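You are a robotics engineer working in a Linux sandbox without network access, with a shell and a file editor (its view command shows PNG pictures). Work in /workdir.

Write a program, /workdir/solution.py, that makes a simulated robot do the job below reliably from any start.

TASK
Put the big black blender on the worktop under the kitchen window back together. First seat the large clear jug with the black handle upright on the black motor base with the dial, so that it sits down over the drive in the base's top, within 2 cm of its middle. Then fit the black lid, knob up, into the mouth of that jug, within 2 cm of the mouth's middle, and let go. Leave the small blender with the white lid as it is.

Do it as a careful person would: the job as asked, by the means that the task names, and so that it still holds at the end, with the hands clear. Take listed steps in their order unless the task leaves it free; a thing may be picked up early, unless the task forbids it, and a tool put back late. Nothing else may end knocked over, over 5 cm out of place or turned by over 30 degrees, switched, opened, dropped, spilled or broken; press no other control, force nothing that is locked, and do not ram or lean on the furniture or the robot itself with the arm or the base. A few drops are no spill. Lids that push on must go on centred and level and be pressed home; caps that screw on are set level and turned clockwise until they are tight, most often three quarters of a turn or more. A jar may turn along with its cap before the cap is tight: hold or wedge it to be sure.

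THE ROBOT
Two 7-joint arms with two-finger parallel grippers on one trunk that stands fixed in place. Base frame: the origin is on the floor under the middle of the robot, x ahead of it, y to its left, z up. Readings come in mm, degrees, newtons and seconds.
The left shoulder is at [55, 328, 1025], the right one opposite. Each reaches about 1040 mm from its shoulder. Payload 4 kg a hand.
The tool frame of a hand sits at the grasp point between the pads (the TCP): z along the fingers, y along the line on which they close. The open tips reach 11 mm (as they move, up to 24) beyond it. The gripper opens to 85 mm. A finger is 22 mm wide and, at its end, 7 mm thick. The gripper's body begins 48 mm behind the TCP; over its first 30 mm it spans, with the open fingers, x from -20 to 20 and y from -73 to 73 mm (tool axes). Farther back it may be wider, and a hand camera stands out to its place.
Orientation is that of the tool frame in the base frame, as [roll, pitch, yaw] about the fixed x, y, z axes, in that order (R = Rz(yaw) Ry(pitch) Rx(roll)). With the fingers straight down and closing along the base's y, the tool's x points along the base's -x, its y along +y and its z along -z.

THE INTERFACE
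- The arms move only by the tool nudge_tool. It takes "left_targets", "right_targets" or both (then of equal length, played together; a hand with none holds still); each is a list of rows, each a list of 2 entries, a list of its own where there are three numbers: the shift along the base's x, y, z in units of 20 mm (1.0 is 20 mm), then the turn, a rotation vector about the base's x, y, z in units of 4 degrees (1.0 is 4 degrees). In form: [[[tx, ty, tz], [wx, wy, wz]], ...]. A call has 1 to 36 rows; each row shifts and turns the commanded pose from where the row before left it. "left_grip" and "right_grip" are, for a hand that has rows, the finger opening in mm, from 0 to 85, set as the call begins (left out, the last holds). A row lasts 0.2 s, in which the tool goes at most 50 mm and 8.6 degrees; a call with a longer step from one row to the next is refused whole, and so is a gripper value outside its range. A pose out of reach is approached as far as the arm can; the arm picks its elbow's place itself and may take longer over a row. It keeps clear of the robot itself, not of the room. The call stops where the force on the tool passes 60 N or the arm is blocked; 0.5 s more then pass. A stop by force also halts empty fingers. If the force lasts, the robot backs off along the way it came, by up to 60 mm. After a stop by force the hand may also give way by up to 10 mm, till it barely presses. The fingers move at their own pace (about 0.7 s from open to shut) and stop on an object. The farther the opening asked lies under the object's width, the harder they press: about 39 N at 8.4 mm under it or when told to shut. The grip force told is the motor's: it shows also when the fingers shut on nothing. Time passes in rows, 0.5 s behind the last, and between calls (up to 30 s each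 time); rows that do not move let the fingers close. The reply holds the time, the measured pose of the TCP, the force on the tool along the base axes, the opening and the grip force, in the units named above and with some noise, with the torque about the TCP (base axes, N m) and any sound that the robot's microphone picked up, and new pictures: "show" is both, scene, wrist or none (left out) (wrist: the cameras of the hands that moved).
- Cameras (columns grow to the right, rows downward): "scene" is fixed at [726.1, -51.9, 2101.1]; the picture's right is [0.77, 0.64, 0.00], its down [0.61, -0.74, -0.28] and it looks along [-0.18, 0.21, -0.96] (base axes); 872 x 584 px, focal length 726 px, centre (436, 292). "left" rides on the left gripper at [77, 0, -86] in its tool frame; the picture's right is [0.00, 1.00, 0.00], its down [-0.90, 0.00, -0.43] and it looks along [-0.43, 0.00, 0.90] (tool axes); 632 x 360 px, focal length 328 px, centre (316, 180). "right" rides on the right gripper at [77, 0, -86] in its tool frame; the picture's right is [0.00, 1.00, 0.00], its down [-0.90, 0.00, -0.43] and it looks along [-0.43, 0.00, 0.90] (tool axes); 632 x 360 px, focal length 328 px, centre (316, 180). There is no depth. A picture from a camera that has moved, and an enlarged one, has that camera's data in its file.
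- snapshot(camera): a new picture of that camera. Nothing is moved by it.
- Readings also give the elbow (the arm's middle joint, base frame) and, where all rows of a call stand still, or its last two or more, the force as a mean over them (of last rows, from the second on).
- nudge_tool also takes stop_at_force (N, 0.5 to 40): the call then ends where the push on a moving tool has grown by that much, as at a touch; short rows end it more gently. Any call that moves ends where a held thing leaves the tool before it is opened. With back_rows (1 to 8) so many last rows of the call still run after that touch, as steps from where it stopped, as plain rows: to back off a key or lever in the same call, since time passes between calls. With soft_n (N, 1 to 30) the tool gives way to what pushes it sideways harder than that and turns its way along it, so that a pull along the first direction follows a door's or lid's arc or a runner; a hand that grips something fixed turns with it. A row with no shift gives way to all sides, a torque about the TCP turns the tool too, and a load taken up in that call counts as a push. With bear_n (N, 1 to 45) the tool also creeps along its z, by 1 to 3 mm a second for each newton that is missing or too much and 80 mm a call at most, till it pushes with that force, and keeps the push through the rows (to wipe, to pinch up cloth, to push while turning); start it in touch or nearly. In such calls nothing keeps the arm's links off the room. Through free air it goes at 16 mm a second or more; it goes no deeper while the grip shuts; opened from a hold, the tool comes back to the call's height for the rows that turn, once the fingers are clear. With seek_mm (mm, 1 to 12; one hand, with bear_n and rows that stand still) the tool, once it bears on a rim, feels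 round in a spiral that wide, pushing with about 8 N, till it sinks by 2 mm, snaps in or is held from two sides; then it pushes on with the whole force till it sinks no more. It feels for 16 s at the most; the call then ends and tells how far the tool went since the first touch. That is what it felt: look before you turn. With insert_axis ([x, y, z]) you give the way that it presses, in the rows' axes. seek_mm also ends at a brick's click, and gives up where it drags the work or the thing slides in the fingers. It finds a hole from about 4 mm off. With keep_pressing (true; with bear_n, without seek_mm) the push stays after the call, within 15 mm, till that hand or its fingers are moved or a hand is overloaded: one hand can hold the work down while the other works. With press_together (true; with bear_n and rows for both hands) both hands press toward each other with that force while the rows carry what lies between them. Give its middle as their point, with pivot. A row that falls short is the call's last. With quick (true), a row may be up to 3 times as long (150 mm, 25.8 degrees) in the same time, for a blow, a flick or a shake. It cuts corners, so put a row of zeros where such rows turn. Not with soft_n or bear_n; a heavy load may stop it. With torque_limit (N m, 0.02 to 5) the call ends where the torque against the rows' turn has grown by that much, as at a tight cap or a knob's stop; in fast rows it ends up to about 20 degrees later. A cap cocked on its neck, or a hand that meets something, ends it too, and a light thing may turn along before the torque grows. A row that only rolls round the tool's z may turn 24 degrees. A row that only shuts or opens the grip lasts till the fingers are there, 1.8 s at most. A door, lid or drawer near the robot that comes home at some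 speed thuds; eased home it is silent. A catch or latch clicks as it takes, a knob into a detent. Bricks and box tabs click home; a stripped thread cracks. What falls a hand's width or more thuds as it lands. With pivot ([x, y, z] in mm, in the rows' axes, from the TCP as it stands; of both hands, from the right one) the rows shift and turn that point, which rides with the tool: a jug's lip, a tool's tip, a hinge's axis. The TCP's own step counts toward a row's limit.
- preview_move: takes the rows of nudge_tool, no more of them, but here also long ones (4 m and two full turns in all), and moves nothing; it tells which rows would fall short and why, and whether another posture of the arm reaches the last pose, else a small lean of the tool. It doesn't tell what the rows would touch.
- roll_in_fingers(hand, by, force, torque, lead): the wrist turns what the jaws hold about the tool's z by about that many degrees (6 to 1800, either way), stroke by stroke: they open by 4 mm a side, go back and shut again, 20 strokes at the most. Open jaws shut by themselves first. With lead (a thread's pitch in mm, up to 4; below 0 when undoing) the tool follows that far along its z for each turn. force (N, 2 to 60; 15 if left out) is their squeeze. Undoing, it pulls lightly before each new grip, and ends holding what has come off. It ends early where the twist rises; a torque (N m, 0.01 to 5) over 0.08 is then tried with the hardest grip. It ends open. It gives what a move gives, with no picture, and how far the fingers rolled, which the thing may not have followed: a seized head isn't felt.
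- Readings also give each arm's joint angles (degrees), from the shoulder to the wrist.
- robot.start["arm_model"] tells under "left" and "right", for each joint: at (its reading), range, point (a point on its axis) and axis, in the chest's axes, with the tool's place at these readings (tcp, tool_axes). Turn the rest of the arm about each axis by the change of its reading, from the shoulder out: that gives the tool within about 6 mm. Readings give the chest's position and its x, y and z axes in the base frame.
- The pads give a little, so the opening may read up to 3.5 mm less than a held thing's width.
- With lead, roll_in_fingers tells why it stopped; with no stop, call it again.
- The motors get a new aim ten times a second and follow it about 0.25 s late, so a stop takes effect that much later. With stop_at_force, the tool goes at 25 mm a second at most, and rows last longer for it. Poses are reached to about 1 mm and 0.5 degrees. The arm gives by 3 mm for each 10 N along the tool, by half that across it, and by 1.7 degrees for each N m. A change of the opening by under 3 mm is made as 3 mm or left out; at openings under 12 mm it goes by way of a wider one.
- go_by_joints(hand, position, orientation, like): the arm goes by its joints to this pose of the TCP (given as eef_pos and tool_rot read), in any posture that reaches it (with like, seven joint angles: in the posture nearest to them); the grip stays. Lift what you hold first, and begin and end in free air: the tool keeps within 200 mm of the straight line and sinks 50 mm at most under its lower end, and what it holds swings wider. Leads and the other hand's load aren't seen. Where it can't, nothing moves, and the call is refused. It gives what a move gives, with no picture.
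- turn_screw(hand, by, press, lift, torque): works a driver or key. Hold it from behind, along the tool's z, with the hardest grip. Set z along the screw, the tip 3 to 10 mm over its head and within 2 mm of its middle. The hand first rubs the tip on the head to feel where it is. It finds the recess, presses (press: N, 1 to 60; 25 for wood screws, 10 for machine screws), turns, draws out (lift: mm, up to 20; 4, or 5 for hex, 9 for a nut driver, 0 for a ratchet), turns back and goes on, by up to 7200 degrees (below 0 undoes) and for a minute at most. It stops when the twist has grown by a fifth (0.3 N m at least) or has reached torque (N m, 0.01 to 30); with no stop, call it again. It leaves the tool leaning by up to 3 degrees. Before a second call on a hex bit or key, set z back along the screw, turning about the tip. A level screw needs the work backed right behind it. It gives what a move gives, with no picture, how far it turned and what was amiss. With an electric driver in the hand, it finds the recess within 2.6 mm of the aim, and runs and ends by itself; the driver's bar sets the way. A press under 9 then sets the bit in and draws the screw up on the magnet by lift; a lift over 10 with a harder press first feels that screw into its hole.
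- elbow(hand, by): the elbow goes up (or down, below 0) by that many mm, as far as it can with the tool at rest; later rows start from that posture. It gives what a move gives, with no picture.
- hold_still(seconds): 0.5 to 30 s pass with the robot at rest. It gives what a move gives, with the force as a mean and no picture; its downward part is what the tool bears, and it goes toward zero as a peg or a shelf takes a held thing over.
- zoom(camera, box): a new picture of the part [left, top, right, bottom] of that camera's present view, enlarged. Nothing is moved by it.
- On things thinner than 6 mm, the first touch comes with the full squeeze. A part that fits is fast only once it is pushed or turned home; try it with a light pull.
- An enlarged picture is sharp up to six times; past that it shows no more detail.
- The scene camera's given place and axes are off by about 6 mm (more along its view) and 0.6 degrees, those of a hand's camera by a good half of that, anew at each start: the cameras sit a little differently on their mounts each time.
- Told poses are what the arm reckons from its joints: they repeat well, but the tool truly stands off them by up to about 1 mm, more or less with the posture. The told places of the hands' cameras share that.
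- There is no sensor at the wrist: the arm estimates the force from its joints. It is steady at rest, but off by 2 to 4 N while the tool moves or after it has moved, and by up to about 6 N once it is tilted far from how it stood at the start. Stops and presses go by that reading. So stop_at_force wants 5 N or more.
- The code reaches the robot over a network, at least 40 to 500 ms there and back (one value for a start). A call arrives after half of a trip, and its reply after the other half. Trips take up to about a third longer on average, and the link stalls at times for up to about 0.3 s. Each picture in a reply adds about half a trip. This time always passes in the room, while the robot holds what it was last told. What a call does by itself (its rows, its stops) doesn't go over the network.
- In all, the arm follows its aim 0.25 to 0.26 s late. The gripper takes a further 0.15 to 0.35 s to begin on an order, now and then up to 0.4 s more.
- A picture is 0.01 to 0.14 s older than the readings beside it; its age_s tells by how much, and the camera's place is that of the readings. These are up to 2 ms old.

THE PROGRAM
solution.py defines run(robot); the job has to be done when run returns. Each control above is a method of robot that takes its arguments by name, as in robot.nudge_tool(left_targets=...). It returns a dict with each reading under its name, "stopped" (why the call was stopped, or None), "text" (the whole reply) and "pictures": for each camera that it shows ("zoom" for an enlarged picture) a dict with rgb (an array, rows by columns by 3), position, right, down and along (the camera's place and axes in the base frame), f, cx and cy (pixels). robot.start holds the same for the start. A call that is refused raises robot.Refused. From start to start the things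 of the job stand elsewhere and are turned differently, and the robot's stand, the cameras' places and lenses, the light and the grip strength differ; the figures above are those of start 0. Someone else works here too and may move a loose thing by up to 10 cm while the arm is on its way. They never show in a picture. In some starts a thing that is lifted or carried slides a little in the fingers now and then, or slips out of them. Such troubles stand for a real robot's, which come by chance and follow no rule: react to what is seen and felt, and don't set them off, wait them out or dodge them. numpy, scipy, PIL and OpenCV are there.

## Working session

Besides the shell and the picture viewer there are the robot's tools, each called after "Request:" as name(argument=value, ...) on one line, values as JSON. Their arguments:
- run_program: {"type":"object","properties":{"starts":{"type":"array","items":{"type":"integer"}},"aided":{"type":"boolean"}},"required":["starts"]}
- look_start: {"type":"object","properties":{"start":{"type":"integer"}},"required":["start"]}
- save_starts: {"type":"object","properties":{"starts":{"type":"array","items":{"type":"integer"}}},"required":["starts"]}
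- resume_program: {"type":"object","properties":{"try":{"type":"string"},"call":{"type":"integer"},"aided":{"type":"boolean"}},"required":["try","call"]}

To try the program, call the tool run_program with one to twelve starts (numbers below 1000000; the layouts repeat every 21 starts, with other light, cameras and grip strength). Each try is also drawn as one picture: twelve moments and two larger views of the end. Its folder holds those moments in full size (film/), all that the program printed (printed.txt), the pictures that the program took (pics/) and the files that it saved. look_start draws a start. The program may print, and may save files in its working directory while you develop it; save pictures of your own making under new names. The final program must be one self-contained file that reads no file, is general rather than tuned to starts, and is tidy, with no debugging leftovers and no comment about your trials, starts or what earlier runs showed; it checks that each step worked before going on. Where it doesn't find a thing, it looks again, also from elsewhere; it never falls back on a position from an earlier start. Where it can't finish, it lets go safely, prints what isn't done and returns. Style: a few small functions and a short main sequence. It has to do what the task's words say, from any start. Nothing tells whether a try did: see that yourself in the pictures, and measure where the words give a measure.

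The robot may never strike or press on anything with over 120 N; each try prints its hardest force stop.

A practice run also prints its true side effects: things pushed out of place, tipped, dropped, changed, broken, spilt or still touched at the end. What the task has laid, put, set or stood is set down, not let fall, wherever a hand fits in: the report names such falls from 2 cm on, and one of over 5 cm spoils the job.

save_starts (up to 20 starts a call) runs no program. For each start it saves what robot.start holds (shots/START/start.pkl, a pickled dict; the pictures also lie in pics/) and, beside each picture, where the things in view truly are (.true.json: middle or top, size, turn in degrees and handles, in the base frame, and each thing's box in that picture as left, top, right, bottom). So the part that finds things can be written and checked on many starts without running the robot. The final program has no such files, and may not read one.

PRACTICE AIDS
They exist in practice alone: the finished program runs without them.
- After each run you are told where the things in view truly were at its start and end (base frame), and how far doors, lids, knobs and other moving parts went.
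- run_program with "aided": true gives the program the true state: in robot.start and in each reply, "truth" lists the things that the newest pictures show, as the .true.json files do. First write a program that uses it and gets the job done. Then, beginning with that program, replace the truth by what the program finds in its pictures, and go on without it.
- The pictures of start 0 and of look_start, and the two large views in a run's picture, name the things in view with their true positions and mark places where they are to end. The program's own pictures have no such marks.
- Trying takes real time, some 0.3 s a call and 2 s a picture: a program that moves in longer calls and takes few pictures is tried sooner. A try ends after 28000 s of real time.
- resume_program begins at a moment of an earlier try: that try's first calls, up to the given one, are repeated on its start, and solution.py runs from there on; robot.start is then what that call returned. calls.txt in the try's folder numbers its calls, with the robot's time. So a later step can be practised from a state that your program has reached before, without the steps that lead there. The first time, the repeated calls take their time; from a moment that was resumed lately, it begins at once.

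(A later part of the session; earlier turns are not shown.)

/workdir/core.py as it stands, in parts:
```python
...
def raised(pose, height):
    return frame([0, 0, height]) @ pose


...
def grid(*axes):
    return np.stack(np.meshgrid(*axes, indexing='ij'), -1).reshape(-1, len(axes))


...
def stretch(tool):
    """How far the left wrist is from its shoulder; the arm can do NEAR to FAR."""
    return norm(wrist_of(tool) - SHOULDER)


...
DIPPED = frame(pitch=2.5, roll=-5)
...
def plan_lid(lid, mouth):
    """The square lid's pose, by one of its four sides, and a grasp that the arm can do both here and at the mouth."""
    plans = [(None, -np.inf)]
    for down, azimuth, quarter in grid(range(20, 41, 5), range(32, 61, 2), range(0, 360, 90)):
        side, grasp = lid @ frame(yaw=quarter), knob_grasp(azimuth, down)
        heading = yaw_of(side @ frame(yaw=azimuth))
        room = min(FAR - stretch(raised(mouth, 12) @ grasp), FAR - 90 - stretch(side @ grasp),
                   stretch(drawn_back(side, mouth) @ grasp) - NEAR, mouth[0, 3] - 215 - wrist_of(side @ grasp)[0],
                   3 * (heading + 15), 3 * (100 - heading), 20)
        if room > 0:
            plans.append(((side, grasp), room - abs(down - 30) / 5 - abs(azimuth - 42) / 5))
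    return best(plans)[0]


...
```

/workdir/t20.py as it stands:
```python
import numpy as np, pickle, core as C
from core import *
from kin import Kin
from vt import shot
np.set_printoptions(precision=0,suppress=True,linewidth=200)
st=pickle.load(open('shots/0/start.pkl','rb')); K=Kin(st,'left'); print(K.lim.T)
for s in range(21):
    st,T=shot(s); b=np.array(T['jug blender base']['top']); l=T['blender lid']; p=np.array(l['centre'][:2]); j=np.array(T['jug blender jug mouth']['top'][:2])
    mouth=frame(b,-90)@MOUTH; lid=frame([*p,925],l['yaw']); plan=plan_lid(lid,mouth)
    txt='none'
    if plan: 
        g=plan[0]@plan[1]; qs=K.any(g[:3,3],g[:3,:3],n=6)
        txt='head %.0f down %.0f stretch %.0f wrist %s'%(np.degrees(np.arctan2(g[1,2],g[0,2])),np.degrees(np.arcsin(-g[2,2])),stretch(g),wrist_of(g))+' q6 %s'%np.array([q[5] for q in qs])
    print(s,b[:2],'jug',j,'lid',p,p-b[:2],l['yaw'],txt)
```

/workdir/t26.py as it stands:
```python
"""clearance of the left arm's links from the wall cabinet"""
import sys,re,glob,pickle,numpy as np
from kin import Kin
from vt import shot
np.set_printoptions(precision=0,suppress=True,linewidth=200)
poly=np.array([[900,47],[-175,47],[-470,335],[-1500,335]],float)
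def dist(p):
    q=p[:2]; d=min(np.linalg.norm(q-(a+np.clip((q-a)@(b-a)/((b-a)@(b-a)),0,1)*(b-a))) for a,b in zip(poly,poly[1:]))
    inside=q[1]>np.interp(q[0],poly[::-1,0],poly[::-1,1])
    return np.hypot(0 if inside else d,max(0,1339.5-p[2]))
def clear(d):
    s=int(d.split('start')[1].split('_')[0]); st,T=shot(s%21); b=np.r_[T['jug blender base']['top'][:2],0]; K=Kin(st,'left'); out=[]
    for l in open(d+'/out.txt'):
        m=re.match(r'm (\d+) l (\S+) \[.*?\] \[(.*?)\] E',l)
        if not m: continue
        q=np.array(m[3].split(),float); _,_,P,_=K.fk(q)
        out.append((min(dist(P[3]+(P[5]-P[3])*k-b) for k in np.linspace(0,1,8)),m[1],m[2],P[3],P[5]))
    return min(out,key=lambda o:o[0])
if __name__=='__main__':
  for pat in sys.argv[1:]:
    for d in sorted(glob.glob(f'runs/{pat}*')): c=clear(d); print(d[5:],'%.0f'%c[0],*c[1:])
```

```bash
cd /workdir && python3 sm.py 023 | cut -c1-330 | uniq; python3 t26.py 023; for s in 5 18; do echo == $s; grep -B8 -A9 "held thing left" runs/023_start$s/out.txt | cut -c1-150 | sed 's/  */ /g'; done
```

```text
023_start13 search:mot 0.79/3.2/0.1 search:jug 0.77/2.3/0.1 close_in:jug 0.81/1.8/0.4 place_jug:mot 0.74/1.7/0.1 watch_jug:jug 0.85/3.6/2.5 look_at_m:jug 0.82/2.1/1.8 search:lid 1.00/2.7/0.5 close_in:lid 0.95/1.0/0.6 watch_lid:lid 0.98/2.1/0.8 look_at_m:lid 0.85/2.3/0.4
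   elbow maxy withdraw [ -70  602 1319] maxx fetch_lid [ 310  236 1350] minz close_in [ 280    8 1183] |q| [165  67 171 139 126 117 152]
    ## Trying again: the jug is not where it was expected.
023_start15 search:mot 0.87/3.2/0.1 search:jug 0.69/3.7/0.3 close_in:jug 0.82/1.6/0.5 place_jug:mot 0.67/2.6/0.1 watch_jug:jug 0.83/2.5/7.2 look_at_m:jug 0.80/2.0/0.1 search:lid 1.00/3.2/0.3 close_in:lid 0.98/1.9/0.4 watch_lid:lid 0.99/1.9/0.7 look_at_m:lid 0.92/2.9/0.2
   elbow maxy withdraw [-106  577 1323] maxx press_home [ 330  229 1332] minz close_in [ 221  -34 1161] |q| [163  70 131 112 135 117 154]
023_start17 search:mot 0.84/2.2/0.3 search:jug 0.74/1.8/0.3 close_in:jug 0.80/1.6/0.3 place_jug:mot 0.67/1.5/0.3 watch_jug:jug 0.83/2.9/3.0 look_at_m:jug 0.74/1.1/1.2 search:lid 0.98/0.6/0.3 close_in:lid 1.00/0.9/0.2 watch_lid:lid 0.96/1.5/0.4 look_at_m:lid 0.87/1.2/0.3
   elbow maxy withdraw [ -33  621 1315] maxx press_home [ 378  264 1293] minz fetch_lid [ 372  236 1291] |q| [171  50 131 138 134 117 154]
    ## Trying again: the jug is not where it was expected.
    !! left hand out of reach, approached as far as the arm can: row 1 (row 1: joint 4 at its end (1 is at the sho
    !! left hand out of reach, approached as far as the arm can: row 8 (row 8: joint 3, 4 at its end (1 is at the 
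023_start18 search:mot 0.85/4.0/0.2 search:jug 0.78/3.3/0.1 close_in:jug 0.82/2.6/0.2 place_jug:mot 0.69/1.0/0.3 watch_jug:jug 0.82/2.0/2.5 look_at_m:jug 0.78/0.5/2.2 search:lid 0.98/2.9/0.7 close_in:lid 0.98/2.7/0.8 watch_lid:lid 0.84/1.7/0.8 look_at_m:lid 0.87/2.3/1.0
   elbow maxy withdraw [  29  635 1313] maxx press_home [ 280  222 1367] minz close_in [  80   -5 1279] |q| [157  52 122 118 135 117 151]
    m 178 l fetch_lid [ 501 283 1067] F [ 1 -1 0] w0 STOP stopped in row 4 (left hand): the held thing left the tool; the commanded po
    ## Trying again: the left hand stopped in row 4 (left hand): the held thing left the tool; the commanded pose 
023_start20 search:mot 0.80/1.6/0.1 search:jug 0.73/1.8/0.6 close_in:jug 0.83/1.1/0.5 place_jug:mot 0.68/1.4/0.2 watch_jug:jug 0.81/1.9/1.1 look_at_m:jug 0.81/1.4/0.7 search:lid 0.94/0.8/1.0 close_in:lid 0.97/0.7/0.6 watch_lid:lid 0.97/1.5/0.7 look_at_m:lid 0.89/1.4/0.2
   elbow maxy withdraw [  45  637 1313] maxx seat_jug [ 323  502 1304] minz place_jug [ 304  542 1294] |q| [140  51 174 139 142 117 151]
    ## Trying again: the jug is not where it was expected.
023_start5 search:mot 0.81/6.2/0.2 search:jug 0.77/3.8/0.3 close_in:jug 0.78/3.1/0.9 place_jug:mot 0.69/1.4/0.1 watch_jug:jug 0.85/4.2/1.9 look_at_m:jug 0.76/1.1/2.3 search:lid 0.97/3.9/0.6 close_in:lid 0.96/3.0/0.4 watch_lid:lid 0.98/1.3/0.8 look_at_m:lid 0.88/2.8/1.1
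   elbow maxy withdraw [ -40  616 1317] maxx press_home [ 380  281 1294] minz press_home [ 380  281 1294] |q| [100  50 131 110 139 118 154]
    m 199 l lift [566 331 985] F [ 1 2 -2] w0 STOP stopped in row 3 (left hand): the held thing left the tool; the commanded pose is n
    ## Trying again: the fingers hold nothing.
    !! left hand out of reach, approached as far as the arm can: row 4 (row 4: joint 4 at its end (1 is at the sho
023_start13 158 156 withdraw [ -70.  603. 1318.] [  65.  382. 1496.]
023_start15 184 146 withdraw [-106.  576. 1323.] [  70.  379. 1493.]
023_start17 144 57 withdraw [ -33.  617. 1317.] [  66.  376. 1493.]
023_start18 127 142 withdraw [  28.  636. 1312.] [  63.  381. 1492.]
023_start20 125 50 withdraw [  47.  638. 1313.] [  69.  383. 1496.]
023_start5 146 299 withdraw [ -38.  616. 1317.] [  65.  376. 1493.]
== 5
m 184 l close_in [ 543 289 1108] [ 31 27 -14 100 72 91 -129] E [ 225 237 1400] F [ 1 1 -2] w60 
see 21 close_in lid sup 0.96 true [566 333 925] y-68 t0 err [2.7 1.3 0.1] y-0.2 t0.0
m 187 l close_in [ 555 312 1040] [ 29 33 -12 106 76 84 -139] E [ 260 224 1379] F [ 1 0 -2] w60 
see 22 close_in lid sup 1.00 true [566 333 925] y-68 t0 err [2.1 0.9 0.1] y-0.2 t0.0
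m 190 l close_in [566 332 990] [ 28 38 -10 109 80 80 -146] E [ 292 214 1356] F [ 0 -1 -2] w60 
see 23 close_in lid sup 1.00 true [566 333 925] y-68 t0 err [ 2. 0.6 -0. ] y-0.2 t0.0
m 194 l close_in [566 331 962] [ 28 42 -9 110 81 80 -151] E [ 308 202 1340] F [ 2 1 -1] w60 
see 24 close_in lid sup 1.00 true [566 333 925] y-68 t0 err [1.8 0.8 0.5] y-0.3 t0.0
m 199 l lift [566 331 985] [ 28 39 -10 109 80 80 -148] E [ 295 209 1352] F [ 1 2 -2] w0 STOP stopped in row 3 (left hand): the held thing l
m 205 l let_go [ 533 279 1007] [ 35 37 -12 107 73 87 -146] E [ 271 190 1361] F [ 2 1 -3] w61 
## Trying again: the fingers hold nothing.
m 207 l withdraw [ 510 242 1022] [ 40 36 -13 104 69 91 -145] E [ 256 176 1364] F [ 1 1 -3] w61 
m 210 l withdraw [ 510 244 1300] [ 39 19 -14 75 72 108 -101] E [ 168 249 1423] F [ 2 1 -2] w61 
m 213 l withdraw [ 330 379 1329] [ 52 -45 7 102 43 76 -37] E [-119 569 1322] F [ 0 3 -1] w85 
m 216 l withdraw [ 330 380 1330] [ 4 -40 10 102 0 60 8] E [-209 352 1347] F [ 0 3 -1] w85 
m 217 r park [ 279 -480 1280] [ 0 -49 31 113 -10 54 36] E [-258 -336 1301] F [1 3 2] w0 
m 222 l look_at_mouth [ 684 311 1370] [ -5 28 -60 58 91 90 -73] E [ 249 355 1400] F [ 1 1 -2] w85 
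see 25 look_at_mouth jug sup 0.77 true [ 831 425 1080] y-90 t0 err [ 0.1 1. -0. ] y2.3 t0.0
== 18
m 165 l close_in [ 487 266 1047] [ -89 -43 -103 109 24 46 -94] E [ 41 38 1328] F [-1 -1 1] w60 
see 22 close_in lid sup 0.98 true [500 286 925] y-169 t0 err [ 2.6 -0.5 0.2] y0.4 t0.0
m 167 l close_in [500 283 992] [ -94 -49 -107 114 22 36 -98] E [ 72 9 1297] F [ 0 -1 0] w60 
see 23 close_in lid sup 1.00 true [500 286 925] y-169 t0 err [ 2.7 -0.3 0.3] y0.4 t0.0
m 170 l close_in [501 283 964] [ -96 -52 -109 115 21 32 -99] E [ 80 -5 1279] F [1 0 0] w60 
see 24 close_in lid sup 1.00 true [500 286 925] y-169 t0 err [ 2.3 -0.3 0.5] y0.4 t0.0
m 175 l lift [501 283 985] [ -95 -50 -107 114 22 34 -97] E [ 73 5 1292] F [ 1 0 -2] w36 
see 25 watch_lid lid sup 1.00 true [501 286 945] y-169 t0 err [ 1.4 -0.7 0.7] y-0.3 t1.2 slid [-0.1 0.3 -0.7 -1.2 0.1 -0.6]
m 178 l fetch_lid [ 501 283 1067] [ -91 -40 -102 108 25 45 -90] E [ 50 52 1341] F [ 1 -1 0] w0 STOP stopped in row 4 (left hand): the held
m 184 l let_go [ 467 237 1100] [ -83 -37 -103 103 27 58 -93] E [ 14 76 1357] F [1 1 0] w61 
## Trying again: the left hand stopped in row 4 (left hand): the held thing left the tool; the commanded pose is now the measured one.
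m 185 l withdraw [ 444 207 1123] [ -78 -35 -104 99 28 66 -94] E [ -3 89 1364] F [1 0 2] w61 
m 188 l withdraw [ 444 207 1300] [ -80 -27 -100 72 32 88 -76] E [ 12 141 1398] F [ 0 -1 1] w61 
m 191 l withdraw [ 330 379 1329] [ 27 -43 9 102 23 64 -16] E [-192 464 1334] F [ 2 0 -1] w85 
m 193 l withdraw [ 331 380 1330] [ 4 -40 10 102 0 60 7] E [-208 352 1349] F [1 1 0] w85 
m 194 r park [ 280 -480 1280] [ 0 -50 31 113 -10 54 36] E [-259 -339 1299] F [-2 -1 2] w0 
m 197 l look_at_mouth [ 577 318 1371] [-87 -22 -84 77 25 52 -51] E [ 40 168 1413] F [0 0 0] w85 
see 26 look_at_mouth jug sup 0.82 true [ 726 429 1080] y-91 t0 err [ 0.3 -0.5 0. ] y2.0 t0.0
m 201 l find [ 329 379 1330] [ 2 -40 10 102 -2 60 9] E [-211 346 1347] F [ 1 1 -1] w85 
see 27 search lid sup 1.00 true [504 284 925] y-172 t0 err [ 2.8 -0.3 0.1] y0.2 t0.0
```

```bash
cd /workdir && for s in 17 5; do echo == $s; grep -B3 -A3 "^!!" runs/023_start$s/out.txt | cut -c1-200 | sed 's/  */ /g'; done; tail -22 runs/023_start5/out.txt | cut -c1-170 | sed 's/  */ /g'
```

```text
== 17
m 248 l fetch_lid [ 824 394 1358] [-169 -50 -113 1 -20 81 -36] E [ 375 252 1293] F [-2 0 -2] w36 
see 36 watch_lid lid sup 1.00 true [ 825 394 1319] y88 t4 err [-0.3 -0.6 -0.3] y0.2 t4.2 slid [-0.7 0.1 0.2 0. -0.1 -0.2]
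m 250 l press_home [ 824 393 1358] [-169 -50 -113 1 -20 81 -36] E [ 375 252 1293] F [-2 0 -2] w36 
!! left hand out of reach, approached as far as the arm can: row 1 (row 1: joint 4 at its end (1 is at the shoulder); short by 4.0 mm and 1.0 degrees)
m 253 l press_home [ 828 414 1355] [-171 -50 -121 1 -14 80 -35] E [ 378 264 1293] F [-2 -2 -3] w36 
!! left hand out of reach, approached as far as the arm can: row 8 (row 8: joint 3, 4 at its end (1 is at the shoulder); short by 4.0 mm and 1.0 degrees)
m 255 l press_home [ 832 426 1352] [-161 -47 -116 22 -9 64 -34] E [ 350 214 1308] F [ 0 -3 -3] w36 
m 257 l press_home [ 830 426 1346] [-159 -46 -115 26 -8 62 -33] E [ 343 204 1310] F [ 1 -1 4] w36 
m 263 l let_go [ 786 384 1363] [-149 -43 -111 34 -6 62 -34] E [ 300 167 1330] F [ 0 -2 -3] w60 
== 5
see 37 watch_lid lid sup 1.00 true [ 826 392 1319] y-88 t5 err [1.1 0.5 0.6] y0.0 t4.8 slid [-0.2 0.3 -0. 0. -0.1 0. ]
m 277 l press_home [ 829 421 1354] [ 10 50 20 1 26 80 -44] E [ 380 281 1294] F [ 1 1 -3] w36 
m 279 l press_home [ 831 428 1353] [ 9 50 26 2 19 80 -44] E [ 379 285 1296] F [ 1 2 -3] w36 
!! left hand out of reach, approached as far as the arm can: row 4 (row 4: joint 4 at its end (1 is at the shoulder); short by 4.0 mm and 1.0 degrees)
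m 282 l press_home [ 832 428 1350] [ 17 42 31 26 25 64 -50] E [ 333 254 1336] F [ 1 1 -1] w36 
m 283 l press_home [ 829 427 1346] [ 19 41 32 30 27 61 -52] E [ 325 247 1341] F [2 2 6] w36 
m 289 l let_go [ 787 385 1362] [ 28 35 35 38 31 63 -56] E [ 281 223 1367] F [ 1 2 -1] w60 
m 261 l fetch_lid [ 602 371 1372] [ 16 7 -10 76 66 72 -76] E [ 109 322 1443] F [ 2 2 -2] w36 
see 34 watch_lid lid sup 1.00 true [ 602 371 1334] y-88 t0 err [0.7 0.7 1.1] y0.3 t0.2 slid [ 0.2 -0. -0.3 -0.2 0.4 -0.1]
m 266 l fetch_lid [ 828 385 1372] [ 13 46 -8 12 60 76 -48] E [ 356 268 1318] F [ 1 2 -3] w36 
see 35 watch_lid lid sup 1.00 true [ 827 385 1334] y-90 t2 err [0.4 0.1 0.9] y0.3 t2.5 slid [-0.9 -0.2 -1.1 -0.9 0.3 3.1]
m 268 l fetch_lid [ 829 388 1368] [ 13 48 -7 10 60 77 -50] E [ 363 265 1309] F [ 1 1 -2] w36 
see 36 watch_lid lid sup 1.00 true [ 828 388 1330] y-88 t1 err [0.9 0. 0.4] y0.3 t0.4 slid [-0.3 -0. 0.7 0. -0.1 0.1]
m 272 l fetch_lid [ 827 395 1357] [ 12 50 0 2 47 81 -46] E [ 377 267 1295] F [ 0 2 -2] w36 
see 37 watch_lid lid sup 1.00 true [ 826 392 1319] y-88 t5 err [1.1 0.5 0.6] y0.0 t4.8 slid [-0.2 0.3 -0. 0. -0.1 0. ]
m 277 l press_home [ 829 421 1354] [ 10 50 20 1 26 80 -44] E [ 380 281 1294] F [ 1 1 -3] w36 
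m 279 l press_home [ 831 428 1353] [ 9 50 26 2 19 80 -44] E [ 379 285 1296] F [ 1 2 -3] w36 
!! left hand out of reach, approached as far as the arm can: row 4 (row 4: joint 4 at its end (1 is at the shoulder); short by 4.0 mm and 1.0 degrees)
m 282 l press_home [ 832 428 1350] [ 17 42 31 26 25 64 -50] E [ 333 254 1336] F [ 1 1 -1] w36 
m 283 l press_home [ 829 427 1346] [ 19 41 32 30 27 61 -52] E [ 325 247 1341] F [2 2 6] w36 
m 289 l let_go [ 787 385 1362] [ 28 35 35 38 31 63 -56] E [ 281 223 1367] F [ 1 2 -1] w60 
m 291 l look_at_mouth [ 684 310 1369] [ 49 20 38 61 45 63 -62] E [ 163 223 1418] F [ 1 1 -2] w60 
see 38 look_at_mouth jug sup 0.76 true [ 830 425 1080] y-89 t0 err [ 1.1 1. -0. ] y1.2 t0.0
see 38 look_at_mouth lid sup 0.88 true [ 826 423 1307] y-85 t0 err [2.4 2.8 1.4] y-1.1 t1.0
m 294 l withdraw [ 651 285 1386] [ 54 18 37 61 48 69 -63] E [ 143 226 1424] F [ 2 2 -2] w60 
m 299 l withdraw [ 330 380 1330] [ 70 -46 4 102 54 90 -48] E [ -40 616 1317] F [ 1 3 -1] w85 
m 303 l withdraw [ 330 380 1330] [ 4 -40 10 102 0 60 8] E [-208 353 1348] F [ 1 3 -1] w85 
m 304 r park [ 279 -480 1281] [ 0 -50 31 113 -10 54 36] E [-258 -336 1301] F [-1 3 0] w0 
## The jug is seated on its base and the lid is in its mouth.
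```

```bash
cd /workdir && python3 - <<'EOF'
s=open('core.py').read()
def rep(a,b):
    global s
    assert s.count(a)==1,(s.count(a),a)
    s=s.replace(a,b)
rep("grid(range(20, 41, 5), range(32, 61, 2)","grid(range(16, 41, 4), range(32, 61, 2)")
rep("stretch(raised(mouth, 12) @ grasp)","stretch(raised(mouth, 12) @ DIPPED @ grasp)")
open('core.py','w').write(s)
EOF
python3 t20.py | cut -c1-130; python3 t21.py | grep -i "bad\|Counter\|first"
```

```text
[[-175. -126. -175.    2. -175. -117. -175.]
 [ 175.  126.  175.  145.  175.  117.  175.]]
0 [780. 425.] jug [513. 101.] lid [529. 376.] [-251.  -49.] -122.0 head 92 down 24 stretch 540 wrist [ 539.   90. 1089.] q6 [ 70. 
1 [780. 475.] jug [564. 275.] lid [591. 467.] [-189.   -8.] -6.0 head 44 down 16 stretch 323 wrist [ 374.  258. 1046.] q6 [-28.  7
2 [680. 425.] jug [436. 298.] lid [450. 488.] [-230.   63.] 89.0 head 59 down 28 stretch 273 wrist [ 307.  251. 1110.] q6 [-6.  7.
3 [780. 425.] jug [507.  98.] lid [506. 408.] [-274.  -17.] -89.0 head 49 down 16 stretch 291 wrist [ 309.  181. 1046.] q6 [ -9. -
4 [830. 425.] jug [544.  20.] lid [584. 303.] [-246. -122.] 13.0 head 49 down 16 stretch 414 wrist [ 387.   76. 1046.] q6 [22. 19.
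5 [830. 425.] jug [548. -78.] lid [566. 333.] [-264.  -92.] -68.0 head 58 down 16 stretch 429 wrist [ 406.   78. 1046.] q6 [ 32.  
6 [830. 425.] jug [567. -62.] lid [566. 214.] [-264. -211.] -118.0 head 12 down 16 stretch 278 wrist [ 272.  151. 1046.] q6 [-41. 
7 [680. 425.] jug [454. 159.] lid [473. 445.] [-207.   20.] 68.0 none
8 [730. 425.] jug [488. -47.] lid [492. 445.] [-238.   20.] 118.0 head 70 down 28 stretch 377 wrist [ 397.  185. 1110.] q6 [  28. 
9 [730. 475.] jug [476.  69.] lid [545. 466.] [-185.   -9.] -96.0 head 54 down 16 stretch 327 wrist [ 368.  222. 1046.] q6 [ -9.  
10 [730. 425.] jug [516. 175.] lid [508. 449.] [-222.   24.] 128.0 head 80 down 28 stretch 437 wrist [ 460.  176. 1110.] q6 [ 42. 
11 [730. 525.] jug [517.  58.] lid [472. 504.] [-258.  -21.] -166.0 head 60 down 28 stretch 294 wrist [ 334.  264. 1110.] q6 [  -5
12 [780. 425.] jug [509. 190.] lid [536. 425.] [-244.    0.] -172.0 head 50 down 20 stretch 318 wrist [ 347.  200. 1068.] q6 [-7. 
13 [780. 425.] jug [546. 152.] lid [545. 467.] [-235.   42.] -36.0 head 90 down 24 stretch 511 wrist [ 545.  181. 1089.] q6 [  56.
14 [730. 425.] jug [474. -76.] lid [481. 346.] [-249.  -79.] 51.0 head 91 down 28 stretch 506 wrist [ 486.   69. 1110.] q6 [  69. 
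15 [830. 425.] jug [553. -34.] lid [596. 420.] [-234.   -5.] 110.0 head 56 down 16 stretch 401 wrist [ 428.  170. 1046.] q6 [ 12. 
16 [780. 425.] jug [546. -78.] lid [605. 440.] [-175.   15.] 92.0 head 44 down 20 stretch 349 wrist [ 393.  236. 1068.] q6 [-17.  
17 [830. 425.] jug [561.  -8.] lid [597. 366.] [-233.  -59.] 69.0 none
18 [730. 425.] jug [470. -36.] lid [500. 286.] [-230. -139.] -169.0 head 53 down 28 stretch 390 wrist [ 333.   65. 1110.] q6 [ 33.
19 [780. 475.] jug [568. 324.] lid [563. 526.] [-217.   51.] 99.0 head 51 down 20 stretch 322 wrist [ 378.  297. 1068.] q6 [ -25. 
20 [730. 425.] jug [474. 123.] lid [505. 480.] [-225.   55.] 77.0 none
7 [680. 425.] [473. 445.] {'turn ok': 6, 'first turned': 1, 'direct': 18}
17 [830. 425.] [597. 366.] {'turn ok': 2, 'first turned': 1, 'direct': 22}
20 [730. 425.] [505. 480.] {'turn ok': 5, 'first turned': 1, 'direct': 19}
Counter({'direct': 449, 'turn ok': 55, 'first turned': 3})
```

```bash
cd /workdir && sed -i 's/mouth\[0, 3\] - 215 - wrist_of/mouth[0, 3] - 222 - wrist_of/' core.py && python3 t21.py | grep -i "bad\|Counter\|first" && cat core.py dev.py > solution.py
```

```text
7 [680. 425.] [473. 445.] {'turn ok': 7, 'first turned': 1, 'direct': 17}
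17 [830. 425.] [597. 366.] {'turn ok': 3, 'first turned': 1, 'direct': 21}
20 [730. 425.] [505. 480.] {'turn ok': 6, 'first turned': 1, 'direct': 18}
Counter({'direct': 443, 'turn ok': 61, 'first turned': 3})
```

Request:
run_program(starts=[17,6,7,1], aided=true)

```text
start 17: the program ran to its end; ended at 237 s after 101 calls; force stops 0; side effects: none; picture: runs/024_start17/film.png
truly, at the start (base frame, mm): blender jug middle [561.0, -35.0, 1043.0], turned -90.0 degrees; jug blender base top [830.0, 425.0, 1080.0], turned -90.0 degrees; blender lid middle [597.0, 366.0, 946.0], turned 69.0 degrees; jug blender jug mouth top [561.0, -8.0, 1152.0], turned -90.0 degrees; dishwasher tablet middle [401.0, 572.0, 937.0], turned 1.0 degrees; dishwasher tablet dish middle [418.0, 586.0, 935.0], turned 0.0 degrees; air fryer right start button middle [714.0, -170.0, 1189.0], slid to -0.0 (shut 0.0, open 2.0); jug blender speed dial middle [728.0, 425.0, 985.0], turned to 0.0 degrees (shut 0.0, open 120.0); blender cup middle [760.0, 250.0, 1138.0], turned -90.0 degrees; cup lid middle [760.0, 250.0, 1213.0], turned -90.0 degrees; personal blender middle [760.0, 250.0, 1004.0], turned -90.0 degrees; jug blender paddle middle [561.0, -8.0, 943.0], turned to 0.0 degrees (shut 0.0, open 360.0); air fryer left start button middle [714.0, 80.0, 1189.0], slid to -0.0 (shut 0.0, open 2.0); strawberry middle [626.0, 644.0, 944.0], turned -88.0 degrees; air fryer heat dial middle [707.0, -45.0, 1189.0], turned to 0.0 degrees (shut 0.0, open 210.0)
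truly, at the end (base frame, mm): blender jug middle [831.0, 398.0, 1198.0], turned -90.0 degrees; jug blender base top [830.0, 425.0, 1080.0], turned -90.0 degrees; blender lid middle [833.0, 424.0, 1328.0], turned 91.0 degrees; jug blender jug mouth top [831.0, 426.0, 1307.0], turned -90.0 degrees; dishwasher tablet middle [401.0, 572.0, 937.0], turned 1.0 degrees
truly, parts that move: air fryer right start button slides from 0 (shut) to 2 (open) mm: -0 at the start, -0 to -0 on the way, -0 at the end; jug blender speed dial turns from 0 (shut) to 120 (open) degrees: 0 at the start, 0 to 0 on the way, 0 at the end; jug blender paddle turns from 0 (shut) to 360 (open) degrees: 0 at the start, 0 to 0 on the way, -0 at the end; air fryer left start button slides from 0 (shut) to 2 (open) mm: -0 at the start, -0 to -0 on the way, -0 at the end; air fryer heat dial turns from 0 (shut) to 210 (open) degrees: 0 at the start, 0 to 0 on the way, 0 at the end; air fryer right basket slides from 0 (shut) to 200 (open) mm: 0 at the start, 0 to 0 on the way, 0 at the end; air fryer left basket slides from 0 (shut) to 200 (open) mm: 0 at the start, 0 to 0 on the way, 0 at the end; kitchen top drawer slides from 0 (shut) to 390 (open) mm: 0 at the start, 0 to 0 on the way, 0 at the end
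The jug is seated on its base and the lid is in its mouth.

start 6: the program ran to its end; ended at 221 s after 101 calls; force stops 0; side effects: none; picture: runs/024_start6/film.png
truly, at the start (base frame, mm): blender jug middle [567.0, -89.0, 1043.0], turned -90.0 degrees; jug blender base top [830.0, 425.0, 1080.0], turned -90.0 degrees; blender lid middle [566.0, 214.0, 946.0], turned -118.0 degrees; jug blender jug mouth top [567.0, -62.0, 1152.0], turned -90.0 degrees; dishwasher tablet middle [401.0, 572.0, 937.0], turned 1.0 degrees; dishwasher tablet dish middle [418.0, 586.0, 935.0], turned 0.0 degrees; air fryer right start button middle [714.0, -170.0, 1189.0], slid to -0.0 (shut 0.0, open 2.0); jug blender paddle middle [567.0, -62.0, 943.0], turned to 0.0 degrees (shut 0.0, open 360.0); jug blender speed dial middle [728.0, 425.0, 985.0], turned to 0.0 degrees (shut 0.0, open 120.0); blender cup middle [760.0, 250.0, 1138.0], turned -90.0 degrees; cup lid middle [760.0, 250.0, 1213.0], turned -90.0 degrees; personal blender middle [760.0, 250.0, 1004.0], turned -90.0 degrees; air fryer left start button middle [714.0, 80.0, 1189.0], slid to -0.0 (shut 0.0, open 2.0); strawberry middle [626.0, 644.0, 944.0], turned -88.0 degrees; air fryer heat dial middle [707.0, -45.0, 1189.0], turned to 0.0 degrees (shut 0.0, open 210.0)
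truly, at the end (base frame, mm): blender jug middle [826.0, 401.0, 1198.0], turned -91.0 degrees; jug blender base top [830.0, 425.0, 1080.0], turned -90.0 degrees; blender lid middle [827.0, 430.0, 1328.0], turned -91.0 degrees; jug blender jug mouth top [826.0, 429.0, 1307.0], turned -91.0 degrees; dishwasher tablet middle [401.0, 572.0, 937.0], turned 1.0 degrees
truly, parts that move: air fryer right start button slides from 0 (shut) to 2 (open) mm: -0 at the start, -0 to -0 on the way, -0 at the end; jug blender paddle turns from 0 (shut) to 360 (open) degrees: 0 at the start, -0.3 to 0 on the way, -0.3 at the end; jug blender speed dial turns from 0 (shut) to 120 (open) degrees: 0 at the start, 0 to 0 on the way, 0 at the end; air fryer left start button slides from 0 (shut) to 2 (open) mm: -0 at the start, -0 to -0 on the way, -0 at the end; air fryer heat dial turns from 0 (shut) to 210 (open) degrees: 0 at the start, 0 to 0 on the way, 0 at the end; air fryer right basket slides from 0 (shut) to 200 (open) mm: 0 at the start, 0 to 0 on the way, 0 at the end; air fryer left basket slides from 0 (shut) to 200 (open) mm: 0 at the start, 0 to 0 on the way, 0 at the end; kitchen top drawer slides from 0 (shut) to 390 (open) mm: 0 at the start, 0 to 0 on the way, 0 at the end
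The jug is seated on its base and the lid is in its mouth.

start 7: the program ran to its end; ended at 368 s after 174 calls; force stops 0; side effects: none; picture: runs/024_start7/film.png
truly, at the start (base frame, mm): blender jug middle [454.0, 132.0, 1043.0], turned -90.0 degrees; jug blender base top [680.0, 425.0, 1080.0], turned -90.0 degrees; blender lid middle [473.0, 445.0, 946.0], turned 68.0 degrees; jug blender jug mouth top [454.0, 159.0, 1152.0], turned -90.0 degrees; personal blender mix button middle [558.0, 250.0, 1000.0], slid to -0.0 (shut 0.0, open 2.0); blender cup middle [610.0, 250.0, 1138.0], turned -90.0 degrees; cup lid middle [610.0, 250.0, 1213.0], turned -90.0 degrees; jug blender speed dial middle [578.0, 425.0, 985.0], turned to 0.0 degrees (shut 0.0, open 120.0); jug blender paddle middle [454.0, 159.0, 943.0], turned to 0.0 degrees (shut 0.0, open 360.0); personal blender middle [610.0, 250.0, 1004.0], turned -90.0 degrees; air fryer left start button middle [564.0, 80.0, 1189.0], slid to -0.0 (shut 0.0, open 2.0); dishwasher tablet middle [251.0, 572.0, 937.0], turned 1.0 degrees; dishwasher tablet dish middle [268.0, 586.0, 935.0], turned 0.0 degrees; jug blender middle [680.0, 425.0, 1006.0], turned -90.0 degrees; air fryer heat dial middle [557.0, -45.0, 1189.0], turned to 0.0 degrees (shut 0.0, open 210.0); air fryer right basket middle [651.0, -141.0, 1002.0], slid to 0.0 (shut 0.0, open 200.0)
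truly, at the end (base frame, mm): blender jug middle [682.0, 400.0, 1198.0], turned -90.0 degrees; jug blender base top [680.0, 425.0, 1080.0], turned -90.0 degrees; blender lid middle [678.0, 430.0, 1328.0], turned 1.0 degrees; jug blender jug mouth top [682.0, 427.0, 1307.0], turned -90.0 degrees; cup lid middle [610.0, 250.0, 1213.0], turned -90.0 degrees; blender cup middle [610.0, 250.0, 1138.0], turned -90.0 degrees; air fryer left start button middle [564.0, 80.0, 1189.0], slid to -0.0 (shut 0.0, open 2.0); paper towel roll middle [620.0, -600.0, 1073.0], turned -90.0 degrees; personal blender mix button middle [558.0, 250.0, 1000.0], slid to -0.0 (shut 0.0, open 2.0); jug blender paddle middle [682.0, 427.0, 1098.0], turned to 0.1 degrees (shut 0.0, open 360.0); jug blender speed dial middle [578.0, 425.0, 985.0], turned to 0.0 degrees (shut 0.0, open 120.0); air fryer right start button middle [564.0, -170.0, 1189.0], slid to -0.0 (shut 0.0, open 2.0); corner bowl cupboard door middle [322.0, 624.0, 1701.0], turned to 0.0 degrees (shut 0.0, open 105.0); dishwasher tablet middle [251.0, 572.0, 937.0], turned 1.0 degrees
truly, parts that move: personal blender mix button slides from 0 (shut) to 2 (open) mm: -0 at the start, -0 to -0 on the way, -0 at the end; jug blender speed dial turns from 0 (shut) to 120 (open) degrees: 0 at the start, 0 to 0 on the way, 0 at the end; jug blender paddle turns from 0 (shut) to 360 (open) degrees: 0 at the start, 0 to 0.1 on the way, 0.1 at the end; air fryer left start button slides from 0 (shut) to 2 (open) mm: -0 at the start, -0 to -0 on the way, -0 at the end; air fryer heat dial turns from 0 (shut) to 210 (open) degrees: 0 at the start, 0 to 0 on the way, 0 at the end; air fryer right basket slides from 0 (shut) to 200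 (open) mm: 0 at the start, 0 to 0 on the way, 0 at the end; corner bowl cupboard door turns from 0 (shut) to 105 (open) degrees: 0 at the start, 0 to 0 on the way, 0 at the end; personal blender paddle turns from 0 (shut) to 360 (open) degrees: 0 at the start, 0 to 0 on the way, 0 at the end
Trying again: the lid had to be turned first.
Trying again: the fingers hold nothing.
Trying again: the left hand stopped in row 5 (left hand): the held thing left the tool; the commanded pose is now the measured one.
The jug is seated on its base and the lid is in its mouth.

start 1: the program ran to its end; ended at 229 s after 103 calls; force stops 0; side effects: none; picture: runs/024_start1/film.png
truly, at the start (base frame, mm): blender jug middle [564.0, 248.0, 1043.0], turned -90.0 degrees; jug blender base top [780.0, 475.0, 1080.0], turned -90.0 degrees; blender lid middle [591.0, 467.0, 946.0], turned -6.0 degrees; jug blender jug mouth top [564.0, 275.0, 1152.0], turned -90.0 degrees; jug blender paddle middle [564.0, 275.0, 943.0], turned to 0.0 degrees (shut 0.0, open 360.0); blender cup middle [710.0, 300.0, 1138.0], turned -90.0 degrees; dishwasher tablet middle [351.0, 622.0, 937.0], turned 1.0 degrees; cup lid middle [710.0, 300.0, 1213.0], turned -90.0 degrees; dishwasher tablet dish middle [368.0, 636.0, 935.0], turned 0.0 degrees; personal blender middle [710.0, 300.0, 1004.0], turned -90.0 degrees; jug blender speed dial middle [678.0, 475.0, 985.0], turned to 0.0 degrees (shut 0.0, open 120.0); paper towel roll middle [720.0, -550.0, 1073.0], turned -90.0 degrees; air fryer heat dial middle [657.0, 5.0, 1189.0], turned to 0.0 degrees (shut 0.0, open 210.0); paper towel stand middle [720.0, -550.0, 1082.0], turned -90.0 degrees; jug blender middle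 [780.0, 475.0, 1006.0], turned -90.0 degrees
truly, at the end (base frame, mm): blender jug middle [780.0, 448.0, 1198.0], turned -90.0 degrees; jug blender base top [780.0, 475.0, 1080.0], turned -90.0 degrees; blender lid middle [777.0, 473.0, 1328.0], turned -1.0 degrees; jug blender jug mouth top [780.0, 476.0, 1307.0], turned -90.0 degrees; cup lid middle [710.0, 300.0, 1213.0], turned -90.0 degrees; blender cup middle [710.0, 300.0, 1138.0], turned -90.0 degrees
truly, parts that move: jug blender paddle turns from 0 (shut) to 360 (open) degrees: 0 at the start, 0 to 0 on the way, -0 at the end; jug blender speed dial turns from 0 (shut) to 120 (open) degrees: 0 at the start, 0 to 0 on the way, 0 at the end; air fryer heat dial turns from 0 (shut) to 210 (open) degrees: 0 at the start, 0 to 0 on the way, 0 at the end; air fryer left start button slides from 0 (shut) to 2 (open) mm: -0 at the start, -0 to -0 on the way, -0 at the end; personal blender paddle turns from 0 (shut) to 360 (open) degrees: 0 at the start, 0 to 0 on the way, 0 at the end; personal blender mix button slides from 0 (shut) to 2 (open) mm: -0 at the start, -0 to -0 on the way, -0 at the end; air fryer left basket slides from 0 (shut) to 200 (open) mm: 0 at the start, 0 to 0 on the way, 0 at the end; air fryer right basket slides from 0 (shut) to 200 (open) mm: 0 at the start, 0 to 0 on the way, 0 at the end
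The jug is seated on its base and the lid is in its mouth.
```

```bash
cd /workdir && python3 sm.py 024 | cut -c1-330 | uniq; python3 t26.py 024; awk '/look_at_mouth/{f=1} f' runs/024_start7/out.txt | grep -v "withdraw\|park\|find\|look_at" | cut -c1-135 | sed 's/  */ /g' | head -64
```

```text
024_start1 search:mot 0.82/2.7/0.1 search:jug 0.83/2.3/0.3 close_in:jug 0.69/1.8/0.4 place_jug:mot 0.70/1.2/0.2 watch_jug:jug 0.83/3.0/2.3 look_at_m:jug 0.81/2.3/0.7 search:lid 1.00/2.9/0.3 close_in:lid 0.98/1.8/0.1 watch_lid:lid 0.97/1.8/0.9 look_at_m:lid 0.93/1.9/0.9
   elbow maxy look_at_mouth [ 175  392 1425] maxx press_home [ 326  180 1315] minz close_in [ 264   11 1209] |q| [153  63 132 139 147 117 152]
024_start17 search:mot 0.83/1.3/0.4 search:jug 0.74/1.2/0.0 close_in:jug 0.81/1.4/0.7 place_jug:mot 0.64/1.4/0.1 watch_jug:jug 0.86/3.4/3.6 look_at_m:jug 0.81/1.5/0.7 search:lid 0.98/0.7/0.4 close_in:lid 1.00/1.0/0.4 watch_lid:lid 0.97/1.5/1.0 look_at_m:lid 0.88/1.1/0.2
   elbow maxy withdraw [-114  571 1323] maxx press_home [ 380  273 1293] minz close_in [ 254   58 1280] |q| [173  52 131 139 136 117 154]
    !! left hand out of reach, approached as far as the arm can: row 1 (row 1: joint 4 at its end (1 is at the sho
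    !! left hand out of reach, approached as far as the arm can: row 13 (row 13: joint 1, 3, 4 at its end (1 is at
024_start6 search:mot 0.85/2.5/0.0 search:jug 0.80/1.4/0.1 close_in:jug 0.77/1.0/0.4 place_jug:mot 0.70/1.4/0.3 watch_jug:jug 0.80/3.2/2.6 look_at_m:jug 0.75/1.4/0.4 search:lid 1.00/1.6/0.2 close_in:lid 0.96/1.0/0.3 watch_lid:lid 0.98/1.6/0.6 look_at_m:lid 0.93/1.1/0.8
   elbow maxy withdraw [ -28  621 1316] maxx press_home [ 375  204 1274] minz fetch_lid [ 138  -22 1241] |q| [160  58 129 136 125 117 155]
    !! right hand out of reach, approached as far as the arm can: row 18 (row 18: the arm would meet the other arm
024_start7 search:mot 0.89/2.3/0.1 search:jug 0.66/2.1/0.8 close_in:jug 0.85/1.3/0.6 place_jug:mot 0.72/2.0/0.2 watch_jug:jug 0.84/2.7/1.0 look_at_m:jug 0.76/0.4/0.8 search:lid 0.99/1.7/0.6 close_in:lid 0.96/0.9/0.7 watch_lid:lid 0.95/1.5/1.0 look_at_m:lid 0.93/1.4/1.0
   elbow maxy withdraw [   9  633 1313] maxx place_jug [ 319  562 1262] minz withdraw [  17  -31 1237] |q| [128  59 173 133 141 117 152]
    ## Trying again: the lid had to be turned first.
    m 234 l lift [464 441 987] F [0 0 1] w0 STOP stopped in row 3 (left hand): the held thing left the tool; the commanded pose is now
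    ## Trying again: the fingers hold nothing.
    m 279 l fetch_lid [ 460 437 1088] F [ 2 -1 0] w0 STOP stopped in row 5 (left hand): the held thing left the tool; the commanded po
    ## Trying again: the left hand stopped in row 5 (left hand): the held thing left the tool; the commanded pose 
024_start1 207 108 centre_jug [ 242.  155. 1361.] [ 474.  363. 1320.]
024_start17 190 146 withdraw [-115.  570. 1323.] [  69.  379. 1493.]
024_start6 142 136 withdraw [ -28.  619. 1318.] [  67.  376. 1493.]
024_start7 100 101 seat_jug [ 312.  567. 1265.] [ 407.  271. 1310.]
see 20 search lid sup 1.00 true [473 445 925] y68 t0 err [ 1.4 -0.3 -0. ] y0.0 t0.0
m 163 l close_in [ 473 413 1140] [-122 -30 -100 82 3 79 -71] E [ 164 138 1385] F [-1 0 1] w60 
see 21 close_in lid sup 0.96 true [473 445 925] y68 t0 err [-0.2 0.2 -0. ] y0.1 t0.0
m 165 l close_in [ 472 428 1058] [-124 -34 -103 94 0 66 -72] E [ 181 124 1372] F [1 1 1] w60 
see 22 close_in lid sup 1.00 true [473 445 925] y68 t0 err [-0.1 0.2 -0.5] y0.1 t0.0
m 168 l close_in [473 443 995] [-127 -37 -106 102 -3 54 -72] E [ 206 116 1356] F [1 1 2] w60 
see 23 close_in lid sup 0.98 true [473 445 925] y68 t0 err [-0.4 -0.3 -0.8] y0.0 t0.0
m 171 l close_in [473 441 968] [-128 -40 -108 104 -5 51 -72] E [ 219 107 1345] F [0 0 2] w60 
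see 24 close_in lid sup 1.00 true [473 445 925] y68 t0 err [-0.5 -0.1 -0.9] y0.0 t0.0
m 176 l lift [472 441 987] [-128 -38 -107 102 -3 54 -72] E [ 209 114 1354] F [ 0 0 -2] w36 
m 177 l lift [462 441 987] [-126 -37 -106 104 -3 53 -72] E [ 200 113 1357] F [2 0 0] w36 
m 190 l turn_lid [462 441 988] [-118 -14 -106 124 14 23 -47] E [ 100 229 1432] F [ 2 1 -1] w36 
m 192 l set_down [462 441 972] [-123 -16 -109 126 12 20 -45] E [ 113 221 1428] F [0 1 1] w36 STOP stopped in row 8 (left hand):
m 197 l let_go [ 434 416 1025] [-82 -11 -77 123 20 34 -55] E [ 37 245 1436] F [1 1 0] w61 
## Trying again: the lid had to be turned first.
see 26 search lid sup 1.00 true [465 444 925] y25 t0 err [ 1.7 -0.6 0. ] y-0.2 t0.0
m 220 l close_in [ 448 400 1117] [-91 -42 -84 113 21 46 -81] E [ 53 45 1335] F [2 0 1] w60 
see 27 close_in lid sup 1.00 true [465 444 925] y25 t0 err [0.6 0. 0.1] y0.3 t0.0
m 222 l close_in [ 455 422 1046] [-100 -47 -91 120 18 33 -84] E [ 100 19 1306] F [0 1 2] w60 
see 28 close_in lid sup 1.00 true [465 444 925] y25 t0 err [ 0.4 -0.2 0.1] y0.1 t0.0
m 225 l close_in [465 441 992] [-107 -53 -97 124 16 24 -89] E [ 148 1 1273] F [0 0 1] w60 
see 29 close_in lid sup 1.00 true [465 444 925] y25 t0 err [ 0.1 -0.4 0. ] y0.2 t0.0
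m 228 l close_in [464 441 964] [-108 -56 -100 126 14 19 -90] E [ 160 -9 1253] F [1 0 1] w60 
see 30 close_in lid sup 1.00 true [465 444 925] y25 t0 err [ 0. -0.3 -0.3] y0.1 t0.0
m 234 l lift [464 441 987] [-107 -54 -97 125 16 21 -88] E [ 147 -1 1270] F [0 0 1] w0 STOP stopped in row 3 (left hand): the 
m 239 l let_go [ 441 388 1018] [-95 -52 -93 122 14 34 -88] E [ 77 -3 1282] F [0 2 0] w60 
## Trying again: the fingers hold nothing.
see 32 search lid sup 1.00 true [470 441 925] y23 t0 err [ 1.5 -0.8 0. ] y-0.6 t0.0
m 263 l close_in [ 451 397 1118] [-89 -42 -82 114 19 43 -77] E [ 46 45 1334] F [0 0 2] w60 
see 33 close_in lid sup 1.00 true [470 441 925] y23 t0 err [ 0.4 -0.3 0. ] y-0.4 t0.0
m 265 l close_in [ 460 418 1045] [-98 -48 -89 121 16 30 -81] E [ 94 12 1299] F [2 0 2] w60 
see 34 close_in lid sup 1.00 true [470 441 925] y23 t0 err [ 0.3 -0.5 0. ] y-0.6 t0.0
m 267 l close_in [469 438 992] [-106 -53 -96 125 12 20 -83] E [ 143 -2 1270] F [0 0 2] w60 
see 35 close_in lid sup 1.00 true [470 441 925] y23 t0 err [-0.2 -0.9 -0.2] y-0.5 t0.0
m 271 l close_in [468 438 964] [-108 -57 -98 127 10 16 -84] E [ 156 -12 1251] F [0 1 2] w60 
see 36 close_in lid sup 1.00 true [470 441 925] y23 t0 err [-0.2 -0.6 -0.5] y-0.5 t0.0
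m 275 l lift [468 437 984] [-106 -54 -96 126 11 18 -83] E [ 144 -6 1264] F [1 0 0] w36 
m 277 l lift [460 437 984] [-105 -54 -95 128 11 18 -83] E [ 138 -8 1264] F [2 1 0] w36 
see 37 watch_lid lid sup 1.00 true [462 441 944] y23 t0 err [-0.5 -0. -0.1] y-0.6 t0.3 slid [ 0.1 0. 0.9 -0.1 -0.2 0. ]
m 279 l fetch_lid [ 460 437 1088] [-96 -43 -84 119 19 32 -77] E [ 82 40 1329] F [ 2 -1 0] w0 STOP stopped in row 5 (left hand): 
m 284 l let_go [ 435 385 1120] [-85 -43 -79 115 17 45 -76] E [ 24 38 1326] F [3 1 0] w61 
## Trying again: the left hand stopped in row 5 (left hand): the held thing left the tool; the commanded pose is now the measured one.
see 39 search lid sup 0.99 true [462 438 925] y17 t0 err [ 1.7 -0.3 0. ] y0.5 t0.0
m 312 l close_in [ 440 397 1118] [-82 -33 -84 118 36 44 -91] E [ 16 100 1375] F [0 0 2] w60 
see 40 close_in lid sup 1.00 true [462 438 925] y17 t0 err [0.8 0.3 0.2] y0.7 t0.0
m 314 l close_in [ 450 417 1046] [-94 -41 -91 126 34 28 -96] E [ 68 50 1339] F [2 0 3] w60 
see 41 close_in lid sup 1.00 true [462 438 925] y17 t0 err [0.4 0.1 0.2] y0.4 t0.0
m 316 l close_in [460 436 991] [-104 -49 -96 131 32 13 -99] E [ 124 14 1296] F [2 0 1] w60 
see 42 close_in lid sup 1.00 true [462 438 925] y17 t0 err [ 0.1 -0.2 -0. ] y0.5 t0.0
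m 320 l close_in [460 436 964] [-106 -54 -98 133 30 8 -101] E [ 142 -6 1265] F [0 1 2] w60 
see 43 close_in lid sup 0.99 true [462 438 925] y17 t0 err [-0.1 0.1 -0.3] y0.5 t0.0
m 325 l lift [461 435 984] [-104 -50 -97 132 36 12 -104] E [ 129 10 1290] F [2 0 0] w36 
m 326 l lift [461 436 984] [-104 -50 -97 132 35 12 -104] E [ 129 10 1289] F [2 0 0] w36 
see 44 watch_lid lid sup 1.00 true [463 438 945] y17 t0 err [-0.7 0.4 -0.5] y0.2 t0.5 slid [-0.2 0.2 0.3 -0.4 0. -0.4]
m 328 l fetch_lid [ 460 435 1114] [-89 -32 -84 120 38 35 -89] E [ 46 100 1377] F [ 1 -1 0] w36 
see 45 watch_lid lid sup 1.00 true [ 462 439 1075] y17 t0 err [-0.3 -0.6 -1. ] y0.1 t0.4 slid [-0.1 0.1 0.6 -0. 0.2 0.3]
m 331 l fetch_lid [ 449 379 1176] [-54 -25 -60 119 41 40 -78] E [ -55 187 1404] F [0 1 1] w36 
see 46 watch_lid lid sup 0.96 true [ 451 381 1137] y-1 t4 err [-0.5 0.7 -0.3] y-0.0 t3.3 slid [-0. -0.4 -0.7 0. -0.4 3.3]
m 334 l fetch_lid [ 450 379 1375] [-43 -19 -47 84 33 67 -56] E [ -48 241 1422] F [ 2 1 -1] w36 
see 47 watch_lid lid sup 0.95 true [ 452 381 1335] y1 t1 err [-1.5 -0.4 -0.1] y-1.0 t0.3 slid [-0.4 0.1 -1.2 -0.2 0.2 0.1]
m 338 l fetch_lid [ 677 385 1374] [-13 28 -64 52 88 91 -69] E [ 246 381 1399] F [0 0 0] w36 
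see 48 watch_lid lid sup 1.00 true [ 679 387 1333] y0 t1 err [-1.3 -0.8 1.5] y-0.0 t0.1 slid [-0.1 0.1 -0.7 0.1 -0.1 0.1]
m 340 l fetch_lid [ 677 387 1371] [-13 28 -63 53 88 91 -70] E [ 246 382 1399] F [0 0 2] w36 
see 49 watch_lid lid sup 1.00 true [ 679 389 1330] y1 t1 err [-0.9 -0.4 1. ] y-0.6 t0.0 slid [ 0.3 0.1 0.1 -0. -0.1 -0. ]
```

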